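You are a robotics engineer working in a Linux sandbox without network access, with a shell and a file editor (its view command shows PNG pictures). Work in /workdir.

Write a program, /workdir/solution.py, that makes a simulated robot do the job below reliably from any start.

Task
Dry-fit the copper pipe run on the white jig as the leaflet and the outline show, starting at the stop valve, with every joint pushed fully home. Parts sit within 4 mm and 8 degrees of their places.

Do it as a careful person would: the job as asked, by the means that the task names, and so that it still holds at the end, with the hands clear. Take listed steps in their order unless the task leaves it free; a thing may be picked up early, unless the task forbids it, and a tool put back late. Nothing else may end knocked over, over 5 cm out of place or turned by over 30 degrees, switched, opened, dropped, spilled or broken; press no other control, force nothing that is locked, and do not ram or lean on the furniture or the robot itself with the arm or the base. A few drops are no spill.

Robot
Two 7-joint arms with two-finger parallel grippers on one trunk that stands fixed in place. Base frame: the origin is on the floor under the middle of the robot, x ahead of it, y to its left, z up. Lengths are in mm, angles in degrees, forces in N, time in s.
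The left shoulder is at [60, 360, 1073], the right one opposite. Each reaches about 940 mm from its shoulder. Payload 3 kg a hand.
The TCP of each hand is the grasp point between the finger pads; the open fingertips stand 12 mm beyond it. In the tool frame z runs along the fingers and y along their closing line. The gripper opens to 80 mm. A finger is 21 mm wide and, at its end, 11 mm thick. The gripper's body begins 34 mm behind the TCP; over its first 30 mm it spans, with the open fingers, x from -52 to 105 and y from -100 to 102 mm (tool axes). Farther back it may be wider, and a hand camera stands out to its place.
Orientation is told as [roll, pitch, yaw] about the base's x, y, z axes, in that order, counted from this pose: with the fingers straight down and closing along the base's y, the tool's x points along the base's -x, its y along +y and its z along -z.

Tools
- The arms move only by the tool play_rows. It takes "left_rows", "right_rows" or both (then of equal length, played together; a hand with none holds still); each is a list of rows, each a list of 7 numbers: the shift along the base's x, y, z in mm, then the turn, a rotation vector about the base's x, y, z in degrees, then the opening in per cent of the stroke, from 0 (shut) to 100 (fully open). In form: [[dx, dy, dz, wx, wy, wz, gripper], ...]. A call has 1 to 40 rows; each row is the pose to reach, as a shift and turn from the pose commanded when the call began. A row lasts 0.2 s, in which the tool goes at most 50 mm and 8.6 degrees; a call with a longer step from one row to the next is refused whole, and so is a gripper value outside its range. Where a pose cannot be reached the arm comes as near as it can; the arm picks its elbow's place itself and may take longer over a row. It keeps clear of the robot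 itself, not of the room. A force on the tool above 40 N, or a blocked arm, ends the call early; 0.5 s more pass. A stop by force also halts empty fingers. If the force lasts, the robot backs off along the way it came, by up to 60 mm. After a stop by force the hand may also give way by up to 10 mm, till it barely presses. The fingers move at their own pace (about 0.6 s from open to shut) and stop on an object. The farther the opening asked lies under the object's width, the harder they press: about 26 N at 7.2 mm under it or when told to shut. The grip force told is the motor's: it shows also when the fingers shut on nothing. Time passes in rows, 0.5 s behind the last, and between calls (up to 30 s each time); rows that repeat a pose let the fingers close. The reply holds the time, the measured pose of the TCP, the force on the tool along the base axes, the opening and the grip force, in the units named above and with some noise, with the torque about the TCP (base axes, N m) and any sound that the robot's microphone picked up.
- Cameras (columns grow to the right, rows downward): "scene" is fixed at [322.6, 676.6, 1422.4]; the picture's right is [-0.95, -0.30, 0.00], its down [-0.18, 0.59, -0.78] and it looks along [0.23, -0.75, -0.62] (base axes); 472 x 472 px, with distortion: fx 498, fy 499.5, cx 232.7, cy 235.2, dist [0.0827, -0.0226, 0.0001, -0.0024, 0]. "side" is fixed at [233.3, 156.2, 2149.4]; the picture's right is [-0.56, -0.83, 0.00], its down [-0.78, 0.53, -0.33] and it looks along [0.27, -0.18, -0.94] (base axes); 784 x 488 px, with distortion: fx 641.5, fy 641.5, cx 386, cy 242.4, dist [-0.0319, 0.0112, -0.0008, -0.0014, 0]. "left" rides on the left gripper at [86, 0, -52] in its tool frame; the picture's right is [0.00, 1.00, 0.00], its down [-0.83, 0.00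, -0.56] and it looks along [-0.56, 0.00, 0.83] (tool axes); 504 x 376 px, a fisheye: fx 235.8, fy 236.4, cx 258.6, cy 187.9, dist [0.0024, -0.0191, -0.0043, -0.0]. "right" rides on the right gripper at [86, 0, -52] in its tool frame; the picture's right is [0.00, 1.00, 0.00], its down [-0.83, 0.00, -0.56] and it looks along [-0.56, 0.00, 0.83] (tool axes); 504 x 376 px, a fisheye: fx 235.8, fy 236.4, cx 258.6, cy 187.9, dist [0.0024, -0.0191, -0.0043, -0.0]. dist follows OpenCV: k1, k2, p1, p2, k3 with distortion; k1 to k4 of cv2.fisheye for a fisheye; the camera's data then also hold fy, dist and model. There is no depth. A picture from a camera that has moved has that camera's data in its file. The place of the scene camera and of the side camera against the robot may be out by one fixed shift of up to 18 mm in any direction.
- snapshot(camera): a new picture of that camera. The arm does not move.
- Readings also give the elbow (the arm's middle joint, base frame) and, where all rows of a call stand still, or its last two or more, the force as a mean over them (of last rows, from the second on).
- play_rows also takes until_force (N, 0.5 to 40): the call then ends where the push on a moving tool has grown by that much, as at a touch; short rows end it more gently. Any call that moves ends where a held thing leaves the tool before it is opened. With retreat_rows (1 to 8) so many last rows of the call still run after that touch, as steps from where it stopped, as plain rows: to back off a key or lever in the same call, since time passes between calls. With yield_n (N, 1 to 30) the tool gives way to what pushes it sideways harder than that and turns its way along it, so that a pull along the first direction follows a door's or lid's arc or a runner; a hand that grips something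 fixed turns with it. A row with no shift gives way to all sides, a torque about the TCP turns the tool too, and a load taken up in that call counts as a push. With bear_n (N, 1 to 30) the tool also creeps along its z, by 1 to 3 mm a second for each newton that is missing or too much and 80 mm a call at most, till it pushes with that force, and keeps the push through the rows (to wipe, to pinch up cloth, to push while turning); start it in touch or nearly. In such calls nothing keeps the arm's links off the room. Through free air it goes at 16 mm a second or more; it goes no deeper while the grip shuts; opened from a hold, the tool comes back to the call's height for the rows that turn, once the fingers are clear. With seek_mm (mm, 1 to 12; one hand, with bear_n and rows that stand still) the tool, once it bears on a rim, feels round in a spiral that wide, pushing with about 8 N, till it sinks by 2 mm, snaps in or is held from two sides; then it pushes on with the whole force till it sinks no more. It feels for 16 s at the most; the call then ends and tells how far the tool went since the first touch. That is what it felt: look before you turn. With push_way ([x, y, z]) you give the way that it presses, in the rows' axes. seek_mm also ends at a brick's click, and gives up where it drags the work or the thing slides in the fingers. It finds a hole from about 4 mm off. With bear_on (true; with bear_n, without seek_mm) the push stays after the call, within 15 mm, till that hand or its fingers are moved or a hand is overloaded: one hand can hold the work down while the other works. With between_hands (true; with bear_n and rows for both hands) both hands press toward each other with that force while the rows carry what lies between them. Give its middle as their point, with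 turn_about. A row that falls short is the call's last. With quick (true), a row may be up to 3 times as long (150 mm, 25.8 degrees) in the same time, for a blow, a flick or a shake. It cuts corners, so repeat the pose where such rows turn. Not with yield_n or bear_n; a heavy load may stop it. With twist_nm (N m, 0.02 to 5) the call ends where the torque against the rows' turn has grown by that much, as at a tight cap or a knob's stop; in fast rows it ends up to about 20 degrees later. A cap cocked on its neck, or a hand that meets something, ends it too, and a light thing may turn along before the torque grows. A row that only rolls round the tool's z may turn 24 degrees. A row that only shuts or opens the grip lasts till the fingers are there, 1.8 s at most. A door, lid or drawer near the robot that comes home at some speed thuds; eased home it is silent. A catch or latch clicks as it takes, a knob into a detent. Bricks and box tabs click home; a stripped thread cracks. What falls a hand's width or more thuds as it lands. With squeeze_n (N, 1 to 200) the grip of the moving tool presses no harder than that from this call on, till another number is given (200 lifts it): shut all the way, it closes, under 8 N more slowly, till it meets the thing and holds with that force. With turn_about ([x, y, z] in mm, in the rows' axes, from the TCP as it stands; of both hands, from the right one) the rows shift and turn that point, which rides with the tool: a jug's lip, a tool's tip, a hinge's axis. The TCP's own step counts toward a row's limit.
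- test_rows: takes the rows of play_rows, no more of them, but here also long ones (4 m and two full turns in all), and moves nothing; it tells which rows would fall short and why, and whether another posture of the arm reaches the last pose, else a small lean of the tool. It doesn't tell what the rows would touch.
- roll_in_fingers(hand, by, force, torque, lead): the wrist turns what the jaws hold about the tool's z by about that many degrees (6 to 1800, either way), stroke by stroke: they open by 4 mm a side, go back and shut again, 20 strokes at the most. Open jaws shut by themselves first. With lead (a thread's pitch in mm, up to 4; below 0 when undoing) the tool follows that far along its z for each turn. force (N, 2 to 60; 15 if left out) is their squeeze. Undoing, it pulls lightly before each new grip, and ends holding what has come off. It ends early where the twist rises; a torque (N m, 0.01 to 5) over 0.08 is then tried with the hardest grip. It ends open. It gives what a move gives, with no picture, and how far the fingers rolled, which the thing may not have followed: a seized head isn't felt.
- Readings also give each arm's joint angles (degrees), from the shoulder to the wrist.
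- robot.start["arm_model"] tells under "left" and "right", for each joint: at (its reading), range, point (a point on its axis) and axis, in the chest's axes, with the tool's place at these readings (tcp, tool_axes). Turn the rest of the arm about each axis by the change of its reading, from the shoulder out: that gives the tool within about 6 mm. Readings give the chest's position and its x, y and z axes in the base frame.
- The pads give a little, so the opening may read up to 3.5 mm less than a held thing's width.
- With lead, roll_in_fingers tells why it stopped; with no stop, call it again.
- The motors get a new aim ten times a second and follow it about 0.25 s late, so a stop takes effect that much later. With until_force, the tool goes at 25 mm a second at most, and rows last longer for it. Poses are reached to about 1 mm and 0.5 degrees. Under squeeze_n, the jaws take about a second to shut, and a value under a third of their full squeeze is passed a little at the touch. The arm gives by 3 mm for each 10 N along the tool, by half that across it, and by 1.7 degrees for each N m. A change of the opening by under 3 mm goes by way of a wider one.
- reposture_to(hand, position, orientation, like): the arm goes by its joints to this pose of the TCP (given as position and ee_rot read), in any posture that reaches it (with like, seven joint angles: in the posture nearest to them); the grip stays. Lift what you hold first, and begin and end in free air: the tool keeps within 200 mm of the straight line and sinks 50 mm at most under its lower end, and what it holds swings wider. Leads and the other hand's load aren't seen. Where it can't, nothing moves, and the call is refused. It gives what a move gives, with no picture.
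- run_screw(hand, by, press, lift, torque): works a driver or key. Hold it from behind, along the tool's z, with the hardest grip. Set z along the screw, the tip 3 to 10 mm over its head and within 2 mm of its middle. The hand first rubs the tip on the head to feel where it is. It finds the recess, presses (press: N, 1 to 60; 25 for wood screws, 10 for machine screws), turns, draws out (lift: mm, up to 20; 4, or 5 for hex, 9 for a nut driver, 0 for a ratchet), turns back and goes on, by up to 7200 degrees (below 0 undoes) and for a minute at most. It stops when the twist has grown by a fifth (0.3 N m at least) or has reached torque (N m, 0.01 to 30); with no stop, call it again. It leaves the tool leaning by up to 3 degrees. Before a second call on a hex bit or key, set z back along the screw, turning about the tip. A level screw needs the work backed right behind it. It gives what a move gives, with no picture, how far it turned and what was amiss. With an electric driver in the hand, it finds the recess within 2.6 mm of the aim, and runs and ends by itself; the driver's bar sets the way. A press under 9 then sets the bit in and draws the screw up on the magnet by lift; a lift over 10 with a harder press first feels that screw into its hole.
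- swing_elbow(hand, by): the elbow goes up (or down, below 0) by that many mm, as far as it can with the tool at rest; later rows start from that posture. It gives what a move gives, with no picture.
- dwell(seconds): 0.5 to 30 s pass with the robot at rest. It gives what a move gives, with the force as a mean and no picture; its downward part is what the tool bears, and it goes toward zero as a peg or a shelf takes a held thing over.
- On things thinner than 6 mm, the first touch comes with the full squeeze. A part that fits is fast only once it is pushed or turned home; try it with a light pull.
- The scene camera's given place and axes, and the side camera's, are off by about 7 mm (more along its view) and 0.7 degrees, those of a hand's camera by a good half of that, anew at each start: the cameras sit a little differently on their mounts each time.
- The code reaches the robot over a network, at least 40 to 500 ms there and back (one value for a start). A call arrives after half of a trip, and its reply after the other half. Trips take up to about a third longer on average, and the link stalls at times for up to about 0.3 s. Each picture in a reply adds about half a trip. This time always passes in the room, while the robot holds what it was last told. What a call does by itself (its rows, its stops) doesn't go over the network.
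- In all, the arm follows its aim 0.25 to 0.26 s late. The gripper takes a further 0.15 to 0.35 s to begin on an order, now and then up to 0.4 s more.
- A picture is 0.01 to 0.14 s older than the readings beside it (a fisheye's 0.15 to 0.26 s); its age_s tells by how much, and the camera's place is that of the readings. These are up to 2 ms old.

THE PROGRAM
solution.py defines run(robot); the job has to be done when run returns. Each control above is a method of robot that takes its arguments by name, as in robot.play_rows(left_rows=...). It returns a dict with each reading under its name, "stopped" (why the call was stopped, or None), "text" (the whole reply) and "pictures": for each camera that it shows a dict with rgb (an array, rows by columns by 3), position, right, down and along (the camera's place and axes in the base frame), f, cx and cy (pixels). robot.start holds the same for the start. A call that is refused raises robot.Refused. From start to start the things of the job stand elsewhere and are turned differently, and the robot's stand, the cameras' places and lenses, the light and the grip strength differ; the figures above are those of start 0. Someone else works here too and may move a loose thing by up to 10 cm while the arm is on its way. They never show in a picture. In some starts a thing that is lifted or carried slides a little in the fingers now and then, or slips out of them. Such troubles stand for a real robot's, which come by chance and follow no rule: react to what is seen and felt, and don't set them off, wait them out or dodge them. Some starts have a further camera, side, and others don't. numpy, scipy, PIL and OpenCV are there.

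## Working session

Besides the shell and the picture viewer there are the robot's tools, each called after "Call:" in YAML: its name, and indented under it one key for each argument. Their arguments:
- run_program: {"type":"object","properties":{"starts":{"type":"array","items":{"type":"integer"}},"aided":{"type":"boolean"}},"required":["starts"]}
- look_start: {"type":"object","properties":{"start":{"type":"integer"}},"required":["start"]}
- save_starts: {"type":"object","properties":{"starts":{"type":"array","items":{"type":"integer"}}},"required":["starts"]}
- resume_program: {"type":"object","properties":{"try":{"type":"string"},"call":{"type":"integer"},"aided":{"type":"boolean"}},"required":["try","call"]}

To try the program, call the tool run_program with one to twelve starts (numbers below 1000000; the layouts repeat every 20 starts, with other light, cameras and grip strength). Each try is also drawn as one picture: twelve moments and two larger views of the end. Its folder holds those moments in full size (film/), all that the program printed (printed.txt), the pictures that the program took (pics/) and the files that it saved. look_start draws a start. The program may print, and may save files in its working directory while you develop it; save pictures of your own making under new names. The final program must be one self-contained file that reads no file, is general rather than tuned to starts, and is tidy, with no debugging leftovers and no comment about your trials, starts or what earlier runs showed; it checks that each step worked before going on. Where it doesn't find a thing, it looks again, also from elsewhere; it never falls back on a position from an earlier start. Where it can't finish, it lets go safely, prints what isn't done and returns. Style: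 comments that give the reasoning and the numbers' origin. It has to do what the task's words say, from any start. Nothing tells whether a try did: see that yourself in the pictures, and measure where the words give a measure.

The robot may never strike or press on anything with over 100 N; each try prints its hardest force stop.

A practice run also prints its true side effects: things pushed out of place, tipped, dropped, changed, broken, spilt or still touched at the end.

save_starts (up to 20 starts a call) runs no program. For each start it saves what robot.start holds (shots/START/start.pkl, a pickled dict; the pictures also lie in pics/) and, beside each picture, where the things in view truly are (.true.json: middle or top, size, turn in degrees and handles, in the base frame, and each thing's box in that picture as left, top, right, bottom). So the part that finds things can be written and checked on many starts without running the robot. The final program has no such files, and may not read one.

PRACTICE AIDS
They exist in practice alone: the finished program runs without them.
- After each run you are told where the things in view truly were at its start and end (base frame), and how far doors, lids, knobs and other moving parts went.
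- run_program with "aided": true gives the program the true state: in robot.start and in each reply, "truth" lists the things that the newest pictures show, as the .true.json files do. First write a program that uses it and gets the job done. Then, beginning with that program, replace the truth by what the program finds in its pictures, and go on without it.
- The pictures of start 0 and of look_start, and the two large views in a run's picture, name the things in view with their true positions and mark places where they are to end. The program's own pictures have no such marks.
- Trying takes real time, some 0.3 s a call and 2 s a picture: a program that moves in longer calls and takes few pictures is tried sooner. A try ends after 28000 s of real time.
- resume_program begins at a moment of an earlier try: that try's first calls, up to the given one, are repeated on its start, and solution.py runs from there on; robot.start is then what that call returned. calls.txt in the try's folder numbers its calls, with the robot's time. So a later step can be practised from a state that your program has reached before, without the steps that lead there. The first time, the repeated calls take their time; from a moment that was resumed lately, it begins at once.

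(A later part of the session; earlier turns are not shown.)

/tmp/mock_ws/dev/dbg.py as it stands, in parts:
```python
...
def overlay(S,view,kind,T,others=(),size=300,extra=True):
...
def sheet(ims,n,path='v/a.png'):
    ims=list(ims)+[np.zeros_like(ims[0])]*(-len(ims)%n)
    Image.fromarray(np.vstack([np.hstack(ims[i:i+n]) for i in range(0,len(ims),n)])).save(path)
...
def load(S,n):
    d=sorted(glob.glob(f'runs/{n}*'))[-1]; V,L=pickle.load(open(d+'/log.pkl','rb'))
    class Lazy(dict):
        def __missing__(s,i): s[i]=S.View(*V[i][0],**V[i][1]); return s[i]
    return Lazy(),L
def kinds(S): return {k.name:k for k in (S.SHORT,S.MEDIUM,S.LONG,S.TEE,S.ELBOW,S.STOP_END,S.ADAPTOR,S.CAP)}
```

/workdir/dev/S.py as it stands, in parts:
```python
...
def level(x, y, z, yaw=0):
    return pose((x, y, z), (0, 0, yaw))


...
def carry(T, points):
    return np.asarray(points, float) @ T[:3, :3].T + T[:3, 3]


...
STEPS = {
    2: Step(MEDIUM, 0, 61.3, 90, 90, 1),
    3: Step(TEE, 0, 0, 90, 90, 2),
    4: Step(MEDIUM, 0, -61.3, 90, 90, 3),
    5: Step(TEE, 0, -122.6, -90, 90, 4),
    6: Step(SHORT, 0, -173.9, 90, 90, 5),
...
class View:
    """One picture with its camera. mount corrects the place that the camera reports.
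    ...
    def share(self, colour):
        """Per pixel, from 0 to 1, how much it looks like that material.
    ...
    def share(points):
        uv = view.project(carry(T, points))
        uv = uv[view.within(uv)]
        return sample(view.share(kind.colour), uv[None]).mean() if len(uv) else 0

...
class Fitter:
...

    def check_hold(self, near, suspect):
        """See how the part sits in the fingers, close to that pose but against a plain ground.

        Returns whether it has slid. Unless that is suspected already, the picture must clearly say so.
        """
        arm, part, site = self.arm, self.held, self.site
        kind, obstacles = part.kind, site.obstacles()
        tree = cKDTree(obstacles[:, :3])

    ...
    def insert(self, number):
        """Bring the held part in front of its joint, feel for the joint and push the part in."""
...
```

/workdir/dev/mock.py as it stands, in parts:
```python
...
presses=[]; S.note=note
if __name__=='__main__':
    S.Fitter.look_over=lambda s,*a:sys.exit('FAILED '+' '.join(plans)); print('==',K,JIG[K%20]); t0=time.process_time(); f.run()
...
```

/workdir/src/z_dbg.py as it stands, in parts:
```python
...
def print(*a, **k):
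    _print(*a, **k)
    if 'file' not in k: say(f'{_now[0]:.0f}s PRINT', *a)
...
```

Call:
run_program:
  starts: [114,115,117,111]

```text
start 114: the program ran to its end; ended at 1482 s after 1081 calls; force stops 0; side effects: none; picture: runs/039_start114/film.png
truly, at the start (base frame, mm): medium copper pipe middle [654.0, -326.0, 765.0], turned -91.0 degrees; beaded copper tee middle [545.0, -207.0, 769.0], turned -91.0 degrees; medium copper pipe middle [656.0, -176.0, 765.0], turned -91.0 degrees; beaded copper tee middle [462.0, -205.0, 769.0], turned -91.0 degrees; short copper pipe middle [652.0, -476.0, 765.0], turned -91.0 degrees; beaded copper elbow middle [543.0, -306.0, 769.0], turned -91.0 degrees; long copper pipe middle [653.0, -426.0, 765.0], turned -91.0 degrees; copper stop end middle [541.0, -391.0, 769.0], turned -91.0 degrees; short copper pipe middle [655.0, -226.0, 765.0], turned -91.0 degrees; beaded copper elbow middle [468.0, -324.0, 769.0], turned 1.0 degrees; long copper pipe middle [655.0, -276.0, 765.0], turned -91.0 degrees; copper stop end middle [540.0, -457.0, 769.0], turned -91.0 degrees; short copper pipe middle [653.0, -376.0, 765.0], turned -91.0 degrees; brass tap adaptor middle [467.0, -390.0, 768.0], turned -91.0 degrees; thread cap middle [459.0, -455.0, 767.0], turned -91.0 degrees; copper kit board middle [566.0, -325.0, 750.0], turned -91.0 degrees
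truly, at the end (base frame, mm): medium copper pipe middle [562.0, 222.0, 766.0], turned 0.0 degrees; beaded copper tee middle [466.0, 53.0, 767.0], turned 46.0 degrees; medium copper pipe middle [535.0, 93.0, 763.0], turned -29.0 degrees; beaded copper tee middle [462.0, -205.0, 769.0], turned -91.0 degrees; short copper pipe middle [652.0, -476.0, 765.0], turned -91.0 degrees; beaded copper elbow middle [543.0, -306.0, 769.0], turned -91.0 degrees; long copper pipe middle [653.0, -426.0, 765.0], turned -91.0 degrees; copper stop end middle [541.0, -391.0, 769.0], turned -91.0 degrees; short copper pipe middle [655.0, -226.0, 765.0], turned -91.0 degrees; beaded copper elbow middle [468.0, -324.0, 769.0], turned 1.0 degrees; long copper pipe middle [655.0, -276.0, 765.0], turned -91.0 degrees; copper stop end middle [540.0, -457.0, 769.0], turned -91.0 degrees; short copper pipe middle [653.0, -376.0, 765.0], turned -91.0 degrees; brass tap adaptor middle [467.0, -390.0, 768.0], turned -91.0 degrees; thread cap middle [459.0, -455.0, 767.0], turned -91.0 degrees
Step 2: the right arm didn't get there: stopped in row 16 (right hand): the held thing left the tool; the commanded pose is now the measured one.
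The tee has slid by 9 mm in the fingers.
The tee has slid by 5 mm in the fingers.
Step 3: the right arm didn't get there: out of reach.
The tee has slid by 10 mm in the fingers.
The tee has slid by 3 mm in the fingers.
Step 3: the right arm didn't get there: out of reach.
Step 3: the right arm didn't get there: out of reach.
The tee has slid by 10 mm in the fingers.
Step 3: the tee didn't find its joint.
The tee has slid by 3 mm in the fingers.
Step 3: the tee didn't find its joint.
The tee has slid by 8 mm in the fingers.
The tee has slid by 7 mm in the fingers.
The tee has slid by 6 mm in the fingers.
Step 3: the tee didn't find its joint.
The tee has slid by 6 mm in the fingers.
Step 3: the tee didn't find its joint.
The tee has slid by 4 mm in the fingers.
Step 3: the tee didn't find its joint.
The tee has slid by 5 mm in the fingers.
The tee has slid by 4 mm in the fingers.
Step 3: the tee didn't find its joint.
The tee has slid by 5 mm in the fingers.
Step 3: the tee didn't find its joint.
Stopped: the tee didn't find its joint.
Not done: step 3 (tee), 4 (medium pipe), 5 (tee), 6 (short pipe), 7 (elbow), 8 (long pipe), 9 (stop end), 10 (short pipe), 11 (elbow), 12 (long pipe), 13 (stop end), 14 (short pipe), 15 (adaptor), 16 (thread cap)

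start 115: the program ran to its end; ended at 2711 s after 1502 calls; force stops 0; side effects: none; picture: runs/039_start115/film.png
truly, at the start (base frame, mm): medium copper pipe middle [643.0, -296.0, 765.0], turned -91.0 degrees; beaded copper tee middle [534.0, -177.0, 769.0], turned -91.0 degrees; medium copper pipe middle [645.0, -146.0, 765.0], turned -91.0 degrees; beaded copper tee middle [451.0, -176.0, 769.0], turned -91.0 degrees; short copper pipe middle [641.0, -446.0, 765.0], turned -91.0 degrees; beaded copper elbow middle [533.0, -276.0, 769.0], turned -91.0 degrees; long copper pipe middle [642.0, -396.0, 765.0], turned -91.0 degrees; copper stop end middle [530.0, -361.0, 769.0], turned -91.0 degrees; short copper pipe middle [645.0, -196.0, 765.0], turned -91.0 degrees; beaded copper elbow middle [450.0, -275.0, 769.0], turned -91.0 degrees; long copper pipe middle [644.0, -246.0, 765.0], turned -91.0 degrees; copper stop end middle [529.0, -427.0, 769.0], turned -91.0 degrees; short copper pipe middle [643.0, -346.0, 765.0], turned -91.0 degrees; brass tap adaptor middle [456.0, -360.0, 768.0], turned -91.0 degrees; thread cap middle [449.0, -426.0, 767.0], turned -91.0 degrees; pipe run leaflet middle [835.0, 51.0, 873.0], turned -90.0 degrees
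truly, at the end (base frame, mm): medium copper pipe middle [563.0, 100.0, 766.0], turned -1.0 degrees; beaded copper tee middle [571.0, 39.0, 767.0], turned -91.0 degrees; medium copper pipe middle [562.0, 222.0, 766.0], turned 1.0 degrees; beaded copper tee middle [554.0, 161.0, 767.0], turned 91.0 degrees; short copper pipe middle [511.0, -65.0, 767.0], turned 90.0 degrees; beaded copper elbow middle [553.0, -55.0, 767.0], turned 92.0 degrees; long copper pipe middle [665.0, 109.0, 766.0], turned -1.0 degrees; copper stop end middle [441.0, 161.0, 766.0], turned 90.0 degrees; short copper pipe middle [562.0, -12.0, 766.0], turned 0.0 degrees; beaded copper elbow middle [655.0, 47.0, 767.0], turned 90.0 degrees; long copper pipe middle [492.0, 161.0, 766.0], turned 90.0 degrees; copper stop end middle [665.0, 161.0, 766.0], turned 0.0 degrees; short copper pipe middle [613.0, 38.0, 766.0], turned -91.0 degrees; brass tap adaptor middle [471.0, -65.0, 766.0], turned 90.0 degrees; thread cap middle [455.0, -65.0, 765.0], turned -90.0 degrees
Step 7: the elbow isn't where it was.
The run is fitted and checked.

start 117: the program ran to its end; ended at 1278 s after 808 calls; force stops 0; side effects: none; picture: runs/039_start117/film.png
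truly, at the start (base frame, mm): medium copper pipe middle [687.0, -317.0, 765.0], turned -94.0 degrees; beaded copper tee middle [586.0, -191.0, 769.0], turned -94.0 degrees; medium copper pipe middle [699.0, -168.0, 765.0], turned -94.0 degrees; beaded copper tee middle [503.0, -185.0, 769.0], turned -94.0 degrees; short copper pipe middle [675.0, -467.0, 765.0], turned -94.0 degrees; beaded copper elbow middle [578.0, -290.0, 769.0], turned -94.0 degrees; long copper pipe middle [679.0, -417.0, 765.0], turned -94.0 degrees; copper stop end middle [570.0, -374.0, 769.0], turned -94.0 degrees; short copper pipe middle [695.0, -218.0, 765.0], turned -94.0 degrees; beaded copper elbow middle [471.0, -302.0, 768.0], turned -141.0 degrees; long copper pipe middle [691.0, -267.0, 765.0], turned -94.0 degrees; copper stop end middle [565.0, -440.0, 769.0], turned -94.0 degrees; short copper pipe middle [683.0, -367.0, 765.0], turned -94.0 degrees; brass tap adaptor middle [496.0, -369.0, 768.0], turned -94.0 degrees; thread cap middle [484.0, -434.0, 767.0], turned -94.0 degrees; copper kit board middle [599.0, -310.0, 750.0], turned -94.0 degrees
truly, at the end (base frame, mm): medium copper pipe middle [522.0, 47.0, 763.0], turned -90.0 degrees; beaded copper tee middle [586.0, -191.0, 769.0], turned -94.0 degrees; medium copper pipe middle [612.0, 222.0, 766.0], turned 0.0 degrees; beaded copper tee middle [503.0, -185.0, 769.0], turned -94.0 degrees; short copper pipe middle [675.0, -467.0, 765.0], turned -94.0 degrees; beaded copper elbow middle [578.0, -290.0, 769.0], turned -94.0 degrees; long copper pipe middle [679.0, -417.0, 765.0], turned -94.0 degrees; copper stop end middle [570.0, -374.0, 769.0], turned -94.0 degrees; short copper pipe middle [695.0, -218.0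, 765.0], turned -94.0 degrees; beaded copper elbow middle [471.0, -302.0, 768.0], turned -141.0 degrees; long copper pipe middle [691.0, -267.0, 765.0], turned -94.0 degrees; copper stop end middle [565.0, -440.0, 769.0], turned -94.0 degrees; short copper pipe middle [683.0, -367.0, 765.0], turned -94.0 degrees; brass tap adaptor middle [496.0, -369.0, 768.0], turned -94.0 degrees; thread cap middle [484.0, -434.0, 767.0], turned -94.0 degrees
Step 2: the medium pipe isn't in its joint.
The medium pipe has slid by 10 mm in the fingers.
The medium pipe has slid by 4 mm in the fingers.
Step 2: as it sits in the fingers, the medium pipe can't be brought home.
The medium pipe has slid by 29 mm in the fingers.
Step 2: as it sits in the fingers, the medium pipe can't be brought home.
The medium pipe has slid by 21 mm in the fingers.
Step 2: as it sits in the fingers, the medium pipe can't be brought home.
The medium pipe has slid by 11 mm in the fingers.
Step 2: as it sits in the fingers, the medium pipe can't be brought home.
The medium pipe has slid by 12 mm in the fingers.
Step 2: the left arm didn't get there: out of reach.
The medium pipe has slid by 9 mm in the fingers.
Step 2: as it sits in the fingers, the medium pipe can't be brought home.
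The medium pipe has slid by 7 mm in the fingers.
Step 2: the medium pipe doesn't sit in the fingers as it was taken.
The medium pipe has slid by 8 mm in the fingers.
Step 2: as it sits in the fingers, the medium pipe can't be brought home.
The medium pipe has slid by 7 mm in the fingers.
Step 2: the left arm didn't get there: out of reach.
Stopped: the left arm didn't get there: out of reach.
Not done: step 2 (medium pipe), 3 (tee), 4 (medium pipe), 5 (tee), 6 (short pipe), 7 (elbow), 8 (long pipe), 9 (stop end), 10 (short pipe), 11 (elbow), 12 (long pipe), 13 (stop end), 14 (short pipe), 15 (adaptor), 16 (thread cap)

start 111: the program ran to its end; ended at 2739 s after 1550 calls; force stops 0; side effects: none; picture: runs/039_start111/film.png
truly, at the start (base frame, mm): medium copper pipe middle [578.0, -379.0, 765.0], turned -86.0 degrees; beaded copper tee middle [469.0, -289.0, 769.0], turned 4.0 degrees; medium copper pipe middle [569.0, -230.0, 765.0], turned -86.0 degrees; beaded copper tee middle [377.0, -273.0, 769.0], turned -86.0 degrees; short copper pipe middle [587.0, -529.0, 765.0], turned -86.0 degrees; beaded copper elbow middle [466.0, -367.0, 769.0], turned -86.0 degrees; long copper pipe middle [584.0, -479.0, 765.0], turned -86.0 degrees; copper stop end middle [470.0, -452.0, 769.0], turned -86.0 degrees; short copper pipe middle [572.0, -279.0, 765.0], turned -86.0 degrees; beaded copper elbow middle [405.0, -384.0, 768.0], turned 112.0 degrees; long copper pipe middle [575.0, -329.0, 765.0], turned -86.0 degrees; copper stop end middle [474.0, -518.0, 769.0], turned -86.0 degrees; short copper pipe middle [581.0, -429.0, 765.0], turned -86.0 degrees; brass tap adaptor middle [396.0, -457.0, 768.0], turned -86.0 degrees;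 thread cap middle [394.0, -523.0, 767.0], turned -86.0 degrees; copper kit board middle [490.0, -385.0, 750.0], turned -86.0 degrees
truly, at the end (base frame, mm): medium copper pipe middle [513.0, 50.0, 766.0], turned -1.0 degrees; beaded copper tee middle [521.0, -11.0, 767.0], turned -91.0 degrees; medium copper pipe middle [512.0, 172.0, 766.0], turned 1.0 degrees; beaded copper tee middle [504.0, 111.0, 767.0], turned 91.0 degrees; short copper pipe middle [462.0, -115.0, 767.0], turned 90.0 degrees; beaded copper elbow middle [504.0, -105.0, 767.0], turned 92.0 degrees; long copper pipe middle [614.0, 59.0, 766.0], turned -1.0 degrees; copper stop end middle [392.0, 111.0, 766.0], turned 90.0 degrees; short copper pipe middle [512.0, -63.0, 766.0], turned -179.0 degrees; beaded copper elbow middle [605.0, -3.0, 767.0], turned 90.0 degrees; long copper pipe middle [442.0, 111.0, 766.0], turned 90.0 degrees; copper stop end middle [615.0, 110.0, 766.0], turned 4.0 degrees; short copper pipe middle [563.0, -12.0, 766.0], turned -91.0 degrees; brass tap adaptor middle [422.0, -115.0, 766.0], turned 91.0 degrees; thread cap middle [406.0, -116.0, 765.0], turned -89.0 degrees
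Step 3: the left arm didn't get there: stopped in row 13 (left hand): the held thing left the tool; the commanded pose is now the measured one.
The medium pipe has slid by 6 mm in the fingers.
Step 11: the right arm didn't get there: stopped in row 9 (right hand): the held thing left the tool; the commanded pose is now the measured one.
Step 13: the stop end isn't where it was.
The run is fitted and checked.
```

```bash
cd /workdir; grep -v take_stock runs/039_start114/trace.txt | head -60 | cut -c1-200; echo ------; grep -v take_stock runs/039_start117/trace.txt | head -50 | cut -c1-200; ls dev/h*.py; cat dev/h4.py | head -60
```

```text
cal [558.0 160.0 752.0 0.0 0.0 0.0] [0, 0, 0, 0, 0, 0, 0, 0, 0, 1, 1, 1, 1, 1, 1, 1, 1]
155s survey_jig [7] [561.6 160.9 752.2 0.0 0.0 -0.1] [-1.2 3.2 0.4 0.3 0.3 -0.2] [1.02, 1.0, 0.92] [2.2 -1.9 -3.4 -0.2 -0.5 0.0] [0.97, 1.0, 0.93]
190s survey_table [8] [0.0 -696.0 -12.0] [0.0, 1.0, 0.0] -inf [182.0 0.0 -12.0] [-0.94, 0.0, 0.34] -376.17 [4.0 -488.0 2.0 0.0 0.0 -1.0] [153 168]
   measured 0.91 0.91
206s measure [1] medium pipe [655.4 -175.7 764.9 0.0 -0.0 -0.9] 0.71 # 12
206s plan [1] 2 right [-39.0 0.0 3.4 0.0 -0.0 0.0] at [616.4 -175.1 768.3 0.0 -0.0 -0.9]
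   pick # 13 0.98 [0.6 -0.7 -0.0 -0.0 0.0 0.1]
231s take [0] 21.00 [-39.0 0.0 3.4 0.0 -0.0 0.0]
238s PRINT Step 2: the right arm didn't get there: stopped in row 16 (right hand): the held thing left the tool; the commanded pose is now the measured one.
   measured 0.91 0.91
257s measure [1] medium pipe [653.0 -325.6 764.9 0.0 0.0 -0.9] 0.72 # 25
257s plan [1] 2 right [-39.0 0.0 3.4 0.0 -0.0 0.0] at [614.0 -325.0 768.3 0.0 0.0 -0.9]
   pick # 26 0.97 [0.6 -1.0 -0.0 -0.0 0.0 0.0]
280s take [0] 20.90 [-39.0 0.0 3.4 -0.0 -0.0 0.0]
   hold 0.97 2.16 [-3.0 0.7 0.0 -0.0 -0.2 0.1] # 27
   fair 0.97
   tight [-1.9 0.7 -0.7 -0.0 -0.2 0.1]
     stop [20.4 0.5 0.2] [-1.2 0.4 1.2]
   in [20.5 0.2 -0.1]
316s insert [0] 2
   seen 2 0.97 gap -0.74 [-0.8 0.7 -0.0 0.0 0.0 0.6] # 32
   measured 0.83 0.83
338s measure [1] tee [535.2 -206.1 768.6 -0.0 -0.0 -90.8] 0.83 # 40
338s plan [0] 3 right [-0.0 29.0 3.4 0.0 -0.0 90.0] at [564.2 -206.5 772.0 -0.0 0.0 -0.8]
   pick # 41 0.89 [0.5 -0.1 -0.0 -0.0 0.0 0.1]
356s take [0] 29.00 [0.0 29.0 3.4 0.0 -0.0 90.0]
   hold 0.74 2.05 [-1.3 0.0 -0.3 -0.3 -4.0 -1.1] # 42
   fair 0.66
   tight [-1.2 -0.1 0.6 0.2 -1.3 -0.5]
   touched 16.85
   seen 2 0.96 gap -0.93 [-1.1 0.9 0.0 0.1 -0.0 1.1] # 47
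   hold 0.76 8.84 [-1.3 0.1 -2.3 -0.8 9.9 0.5] # 50
   fair 0.14
386s PRINT The tee has slid by 9 mm in the fingers.
   tight [-1.3 0.1 -2.3 -0.9 10.0 0.4]
   touched 19.43
   seen 2 0.96 gap -0.88 [-0.9 0.9 0.0 0.1 -0.0 0.8] # 56
   hold 0.78 5.22 [-0.5 -0.2 -0.7 0.2 6.4 0.8] # 59
   fair 0.63
408s PRINT The tee has slid by 5 mm in the fingers.
   tight [-0.5 -0.2 -0.7 0.3 6.4 0.8]
   touched 20.65
   seen 2 0.95 gap -0.98 [-1.2 1.0 0.0 0.1 0.0 1.0] # 65
   hold 0.77 1.74 [0.5 0.2 -0.3 -0.1 2.5 -0.2] # 68
   fair 0.77
   tight [0.3 0.1 -0.8 0.1 1.4 -0.1]
432s PRINT Step 3: the right arm didn't get there: out of reach.
   seen 2 0.86 gap -0.88 [-1.0 0.9 0.0 0.1 -0.0 1.1] # 73
   measured 0.91 0.91
472s measure [1] tee [477.1 44.7 767.3 -2.3 -0.8 90.7] 0.91 # 80
472s plan [0] 3 right [-0.0 29.0 3.4 0.0 -0.0 90.0] at [448.0 44.3 769.6 -0.8 2.3 -179.4]
   pick # 81 0.88 [-0.2 -0.7 -0.0 0.0 0.0 0.0]
487s take [0] 28.70 [0.0 29.0 3.4 0.0 -0.0 90.0]
   hold 0.73 1.41 [-0.1 0.0 -0.8 -0.8 -2.7 -0.4] # 82
   fair 0.64
   tight [-0.3 -0.1 0.0 -0.3 -0.9 -0.0]
   touched 15.32
   seen 2 0.92 gap -0.96 [-1.0 1.0 0.0 0.1 -0.0 1.1] # 87
   hold 0.77 10.24 [-1.4 0.1 -2.1 -0.6 12.9 -0.6] # 90
   fair 0.11
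------
cal [608.0 160.0 752.0 0.0 0.0 0.0] [0, 0, 0, 0, 0, 0, 0, 0, 0, 1, 1, 1, 1, 1, 1, 1, 1, 1]
170s survey_jig [7] [611.8 161.1 751.6 0.0 0.0 0.1] [-1.8 2.2 -7.8 -0.4 -0.0 -0.0] [1.03, 1.0, 0.9] [-2.7 5.9 0.4 0.1 0.3 -0.0] [1.02, 1.0, 0.89]
206s survey_table [8] [0.0 -698.0 -12.0] [-0.0, 1.0, 0.0] -inf [177.4 -0.0 -12.0] [-0.94, -0.08, 0.34] -483.81 [-12.0 -474.0 2.0 0.0 0.0 -5.0] [153 168]
   measured 0.75 0.76
229s measure [1] medium pipe [698.4 -168.0 764.5 -0.0 0.0 175.6] 0.58 # 12
229s plan [2] 2 right [39.0 -0.0 3.4 0.0 -0.0 180.0] at [659.5 -165.0 767.9 0.0 -0.0 -4.4]
   pick # 13 0.98 [-0.7 -0.5 -0.0 0.0 -0.0 0.1]
253s take [0] 20.60 [39.0 -0.0 3.4 0.0 -0.0 180.0]
   hold 1.00 0.78 [-2.5 0.1 1.2 0.0 0.0 0.1] # 14
   fair 1.00
   tight [-0.7 0.0 -0.2 0.0 0.0 0.1]
     stop [19.9 -0.5 0.4] [-0.7 1.1 -1.8]
   in [19.9 -0.5 0.2]
298s insert [0] 2
   seen 2 0.34 gap -0.36 [1.0 0.4 -0.0 0.0 0.0 0.9] # 19
310s PRINT Step 2: the medium pipe isn't in its joint.
   measured 0.83 0.83
328s measure [1] medium pipe [687.4 -317.5 764.5 -0.0 -0.0 175.5] 0.65 # 33
328s plan [2] 2 right [39.0 -0.0 3.4 0.0 -0.0 180.0] at [648.5 -314.5 767.9 0.0 0.0 -4.5]
   pick # 34 0.99 [-0.5 -0.4 -0.0 0.0 -0.0 0.1]
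356s take [0] 20.80 [39.0 0.0 3.4 0.0 -0.0 180.0]
   hold 1.00 0.43 [-1.7 0.0 1.3 -0.0 -0.4 0.2] # 35
   fair 1.00
   tight [-0.1 -0.0 0.0 0.0 0.0 0.2]
   touched 17.30
   hold 1.00 13.21 [0.9 0.1 -1.8 0.0 -8.1 -0.0] # 40
   fair 1.00
   tight [-1.4 0.1 -0.8 0.0 -0.5 -0.1]
   touched 17.39
   hold 1.00 9.70 [1.1 -0.4 0.4 -0.0 -7.0 0.2] # 45
   fair 1.00
389s PRINT The medium pipe has slid by 10 mm in the fingers.
   tight [0.9 -0.4 0.8 -0.0 -8.6 0.1]
   touched 18.42
   hold 1.00 4.50 [0.6 0.4 -1.0 0.0 -2.5 -0.3] # 51
   fair 1.00
403s PRINT The medium pipe has slid by 4 mm in the fingers.
   tight [0.6 0.5 -0.9 0.0 -2.9 -0.3]
403s PRINT Step 2: as it sits in the fingers, the medium pipe can't be brought home.
   measured 0.79 0.79
440s measure [1] medium pipe [522.2 45.9 762.5 0.0 0.0 -88.2] 0.61 # 68
440s plan [2] 2 right [39.0 -0.0 3.4 0.0 -0.0 180.0] at [523.5 6.9 765.9 -0.0 -0.0 91.8]
   pick # 69 0.95 [-0.2 0.1 -0.0 -0.0 -0.0 -0.1]
462s take [0] 20.80 [39.0 0.0 3.4 0.0 -0.0 180.0]
   hold 1.00 1.25 [-2.7 -0.0 0.8 -0.0 -0.6 0.1] # 70
   fair 1.00
   tight [-1.1 -0.1 -0.4 -0.0 -0.1 0.1]
   touched 9.10
   hold 1.00 29.13 [1.3 -0.1 -4.4 0.0 -17.8 -0.0] # 75
   fair 0.35
dev/h1.py
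dev/h2.py
dev/h3.py
dev/h4.py
import sys;sys.path.insert(0,'dev')
import S; from dbg import *
V,L=load(S,'014_start4'); K=kinds(S)
for i in [79,92,105,118,131,144,211,220,265,282,292,173,182,52,164,12,32]:
    e=L[i]; k=K[e['kind']]; vs=[V[j] for j in e['views']]
    T0=S.level(*e['T'][:3,3],S.heading(e['T'][:3,0])); out=[]
    for tip in (6,15):
        T,q=S.fit(k,T0,vs,e['others'],T0,(10,10,3,0 if k.is_round else tip,tip,20),4); out+=[np.round(show(S,T),1).tolist(),round(float(q),2)]
    print(i,k.name,*out)
```

```bash
cd /workdir; grep -n take_stock runs/039_start114/trace.txt | head -5 | cut -c1-420; grep -n take_stock runs/039_start117/trace.txt | head -4 | cut -c1-420; cat dev/dbg.py; ls runs/039_start114/pics | sed -n 1,50p | tr '\n' ' '
```

```text
3:190s take_stock [4] 14 v 23 long(652,-427,-1) shor(655,-227,-0) shor(651,-477,178) medi(657,-177,-1) medi(654,-327,-1) shor(653,-377,-1) long(654,-277,-1) elbo(534,-297,-89) tee(536,-207,-91) stop(540,-392,0) stop(539,-455,178) thre(458,-455,-3) elbo(452,-204,-90) adap(467,-389,178)
11:245s take_stock [0] 13 v 27 long(652,-427,-1) shor(655,-227,-0) shor(651,-477,178) medi(654,-327,-1) shor(653,-377,-1) long(654,-277,-1) elbo(534,-297,-89) tee(536,-207,-91) stop(540,-392,0) stop(539,-455,178) thre(458,-455,-3) elbo(452,-204,-90) adap(467,-389,178)
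50:452s take_stock [1] 13 v 43 long(652,-427,-1) shor(655,-227,-0) shor(651,-477,178) shor(653,-377,-1) long(654,-277,-1) elbo(534,-297,-89) stop(540,-392,0) stop(539,-455,178) thre(458,-455,-3) elbo(452,-204,-90) adap(467,-389,178) tee(477,44,90)
79:579s take_stock [1] 13 v 55 long(652,-427,-1) shor(655,-227,-0) shor(651,-477,178) shor(653,-377,-1) long(654,-277,-1) elbo(534,-297,-89) stop(540,-392,0) stop(539,-455,178) thre(458,-455,-3) elbo(452,-204,-90) adap(467,-389,178) tee(480,47,90)
108:706s take_stock [1] 13 v 68 long(652,-427,-1) shor(655,-227,-0) shor(651,-477,178) shor(653,-377,-1) long(654,-277,-1) elbo(534,-297,-89) stop(540,-392,0) stop(539,-455,178) thre(458,-455,-3) elbo(452,-204,-90) adap(467,-389,178) tee(472,48,45)
3:206s take_stock [3] 15 v 23 long(680,-417,175) shor(695,-218,176) shor(676,-467,175) medi(699,-168,176) shor(684,-368,175) medi(688,-318,176) elbo(569,-280,-93) long(691,-268,176) elbo(472,-288,-139) stop(569,-374,179) stop(565,-439,178) tee(577,-190,-94) thre(485,-433,172) tee(494,-184,-93) adap(497,-368,174)
18:313s take_stock [0] 14 v 29 long(680,-417,175) shor(695,-218,176) shor(676,-467,175) shor(684,-368,175) medi(688,-318,176) elbo(569,-280,-93) long(691,-268,176) elbo(472,-288,-139) stop(569,-374,179) stop(565,-439,178) tee(577,-190,-94) thre(485,-433,172) tee(494,-184,-93) adap(497,-368,174)
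42:426s take_stock [0] 14 v 37 long(680,-417,175) shor(695,-218,176) shor(676,-467,175) shor(684,-368,175) elbo(569,-280,-93) long(691,-268,176) elbo(472,-288,-139) stop(569,-374,179) stop(565,-439,178) tee(577,-190,-94) thre(485,-433,172) tee(494,-184,-93) adap(497,-368,174) medi(522,48,-89)
57:507s take_stock [0] 14 v 43 long(680,-417,175) shor(695,-218,176) shor(676,-467,175) shor(684,-368,175) elbo(569,-280,-93) long(691,-268,176) elbo(472,-288,-139) stop(569,-374,179) stop(565,-439,178) tee(577,-190,-94) thre(485,-433,172) tee(494,-184,-93) adap(497,-368,174) medi(522,48,-87)
import numpy as np, cv2
from PIL import Image
def overlay(S,view,kind,T,others=(),size=300,extra=True):
    pts,uv,n=S.outline(view,[S.carry(T,p) for p in kind.pieces],others)
    al=view.project(S.carry(T,kind.cloud)); lo,hi=al.min(0),al.max(0); c=(lo+hi)/2; h=max(hi-lo)/2*1.15+8; k=size/2/h
    M=np.array([[k,0,size/2-k*c[0]],[0,k,size/2-k*c[1]]])
    im=cv2.warpAffine(np.ascontiguousarray(view.data['rgb']),M,(size,size),flags=cv2.INTER_CUBIC)
    for p in uv@M[:,:2].T+M[:,2]: cv2.circle(im,(int(p[0]*16),int(p[1]*16)),10,(0,255,255),-1,cv2.LINE_AA,4)
    if not extra: return im
    m=cv2.warpAffine(view.share(kind.colour),M,(size,size))
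    return np.vstack([im,np.repeat((m*255).astype(np.uint8)[...,None],3,2)])
def sheet(ims,n,path='v/a.png'):
    ims=list(ims)+[np.zeros_like(ims[0])]*(-len(ims)%n)
    Image.fromarray(np.vstack([np.hstack(ims[i:i+n]) for i in range(0,len(ims),n)])).save(path)
def show(S,T):
    from scipy.spatial.transform import Rotation
    return np.r_[T[:3,3],Rotation.from_matrix(T[:3,:3]).as_euler('xyz',degrees=True)].round(2).tolist()
import pickle,glob
def load(S,n):
    d=sorted(glob.glob(f'runs/{n}*'))[-1]; V,L=pickle.load(open(d+'/log.pkl','rb'))
    class Lazy(dict):
        def __missing__(s,i): s[i]=S.View(*V[i][0],**V[i][1]); return s[i]
    return Lazy(),L
def kinds(S): return {k.name:k for k in (S.SHORT,S.MEDIUM,S.LONG,S.TEE,S.ELBOW,S.STOP_END,S.ADAPTOR,S.CAP)}
000_left.json 000_left.png 000_right.json 000_right.png 000_scene.json 000_scene.png 000_side.json 000_side.png 015_right.json 015_right.png 019_right.json 019_right.png 025_right.json 025_right.png 027_right.json 027_right.png 033_right.json 033_right.png 041_right.json 041_right.png 047_right.json 047_right.png 055_right.json 055_right.png 061_right.json 061_right.png 083_left.json 083_left.png 087_left.json 087_left.png 092_left.json 092_left.png 099_left.json 099_left.png 1004_right.json 1004_right.png 1015_right.json 1015_right.png 1020_right.json 1020_right.png 1028_right.json 1028_right.png 1042_right.json 1042_right.png 1047_right.json 1047_right.png 1051_right.json 1051_right.png 1055_right.json 1055_right.png 
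```

```bash
cd /workdir; python - <<'E'
import sys;sys.path.insert(0,'dev')
import S; from dbg import *
V,L=load(S,'039_start114'); K=kinds(S)
a=[V[23].data['rgb'],V[27].data['rgb'],V[43].data['rgb']]
b=[np.repeat((V[i].share('copper')*255).astype(np.uint8)[...,None],3,2) for i in (23,27,43)]
V,L=load(S,'039_start117')
c=[V[L[19]['views'][0]].data['rgb'],V[29].data['rgb'],np.repeat((V[L[19]['views'][0]].share('copper')*255).astype(np.uint8)[...,None],3,2)]
sheet(a+b+c,3)
E
```

```text
(no output)
```

View /workdir/v/a.png

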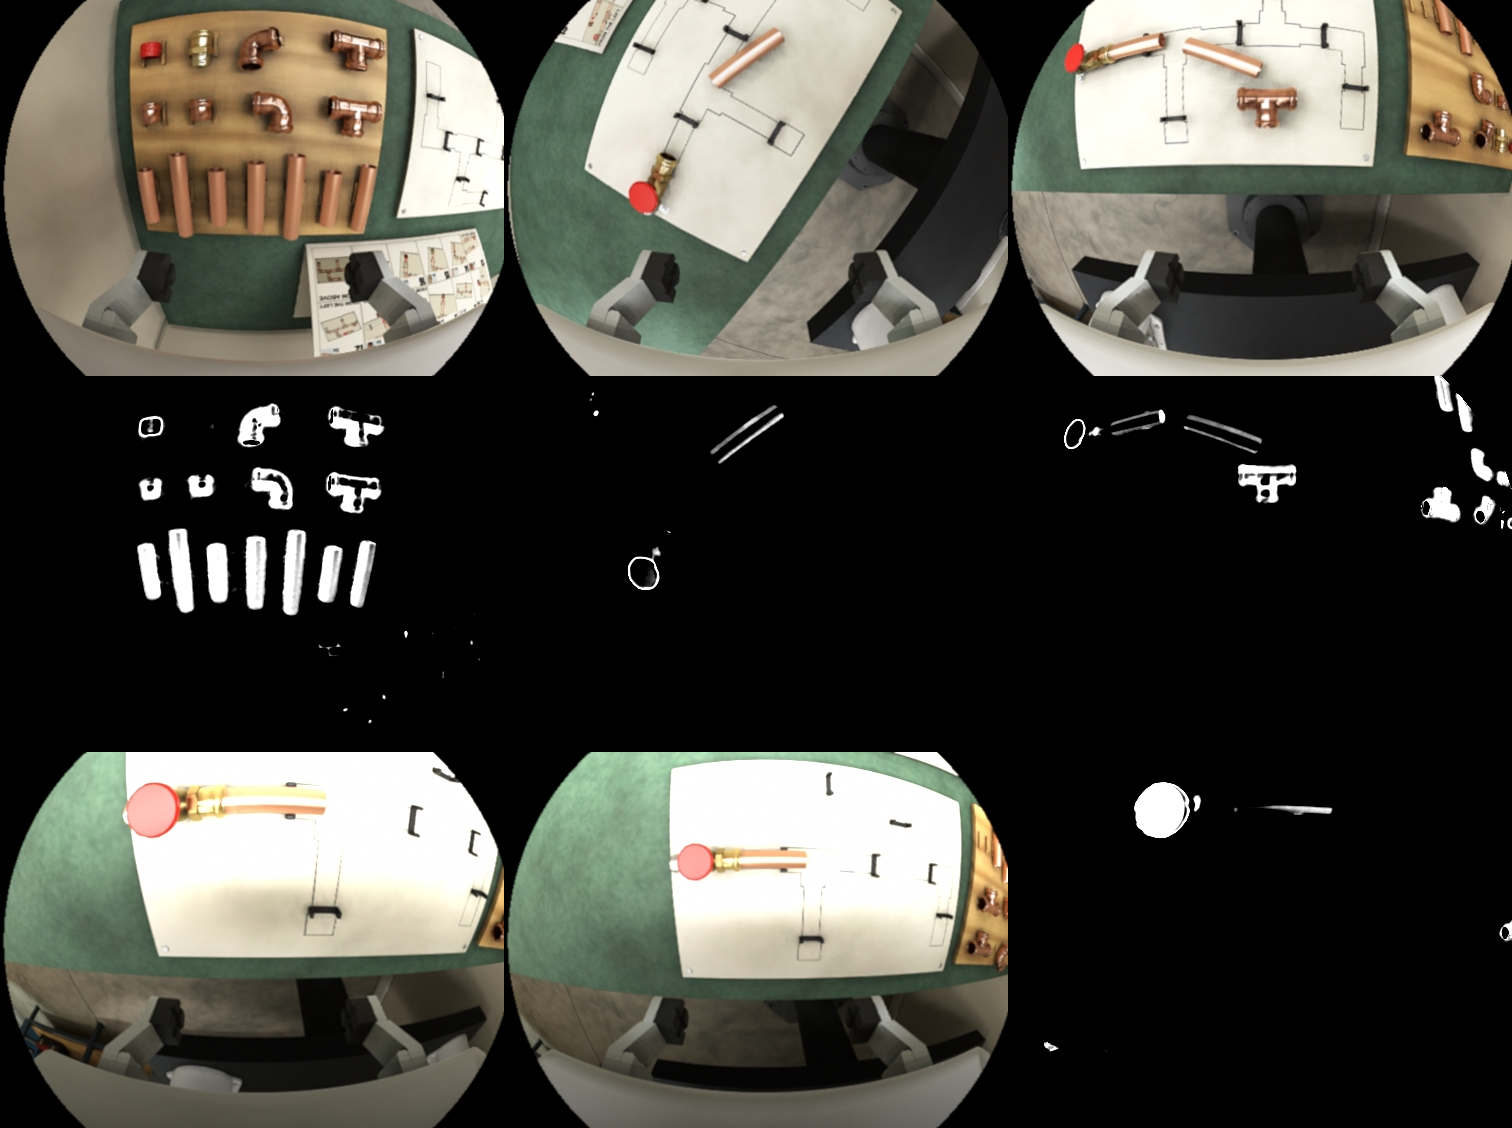

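```bash
cd /workdir; cat > dev/c1.py <<'E'
import sys;sys.path.insert(0,'dev')
import S,re,glob,pickle; from dbg import *
from numpy.linalg import norm,inv
K=kinds(S)
def cases():
    out=[]
    for d in sorted(glob.glob('runs/03[1-9]_start*/log.pkl')+glob.glob('runs/029_start*/log.pkl')+glob.glob('runs/04*_start*/log.pkl')):
        run=d.split('/')[1]; V,L=pickle.load(open(d,'rb')); jig=[e for e in L if e['who']=='cal'][-1]['r'][0]
        board=next((v[0][4] for v in V[24:] if len(v[0])>4 and len(v[0][4])),None)
        if board is None: continue
        for line in open(d.replace('log.pkl','trace.txt')):
            m=re.match(r'\s*(seen|hold) (\S+) (\S+).*# (\d+)(?: true \[(.*?)\])?',line)
            if not m: continue
            e=dict(L[int(m[4])]); a=list(V[e['views'][0]][0]); a=a[:4]+[board]
            if e['who'] not in('inspect','check_hold'): continue
            true=None
            if m[5] and m[1]=='seen':
                st=S.STEPS[int(m[2])]; true=S.carry(jig@S.level(st.x,st.y,S.AXIS,st.yaw),st.kind.middle)+np.array(m[5].split(),float)
            if m[5] and m[1]=='hold': true=S.carry(e['start'],K[e['kind']].middle)+e['pivot'][:3,:3]@np.array(m[5].split(),float)
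            out.append(dict(e,run=run,args=a,true=true,idx=int(m[4])))
    return out
if __name__=='__main__':
    C=cases(); print(len(C)); pickle.dump(C,open('/tmp/cases.pkl','wb'))
E
python dev/c1.py; python - <<'E'
import sys;sys.path.insert(0,'/workdir/dev')
import S,pickle,cv2,numpy as np; from dbg import *
K=kinds(S); C=pickle.load(open('/tmp/cases.pkl','rb'))
lo=sorted([c for c in C if c['who']=='inspect'],key=lambda c:c['q'])[:32]
print([(c['run'][:3]+c['run'][9:],c['kind'][:5],round(c['q'],2)) for c in lo])
sheet([overlay(S,S.View(*c['args']),K[c['kind']],c['T'],c['others'],150) for c in lo],8)
E
```

```text
Traceback (most recent call last):
  File "/workdir/dev/c1.py", line 23, in <module>
    C=cases(); print(len(C)); pickle.dump(C,open('/tmp/cases.pkl','wb'))
  File "/workdir/dev/c1.py", line 8, in cases
    run=d.split('/')[1]; V,L=pickle.load(open(d,'rb')); jig=[e for e in L if e['who']=='cal'][-1]['r'][0]
                                                            ~~~~~~~~~~~~~~~~~~~~~~~~~~~~~~~~~^^^^
IndexError: list index out of range
Traceback (most recent call last):
  File "<stdin>", line 3, in <module>
FileNotFoundError: [Errno 2] No such file or directory: '/tmp/cases.pkl'
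```

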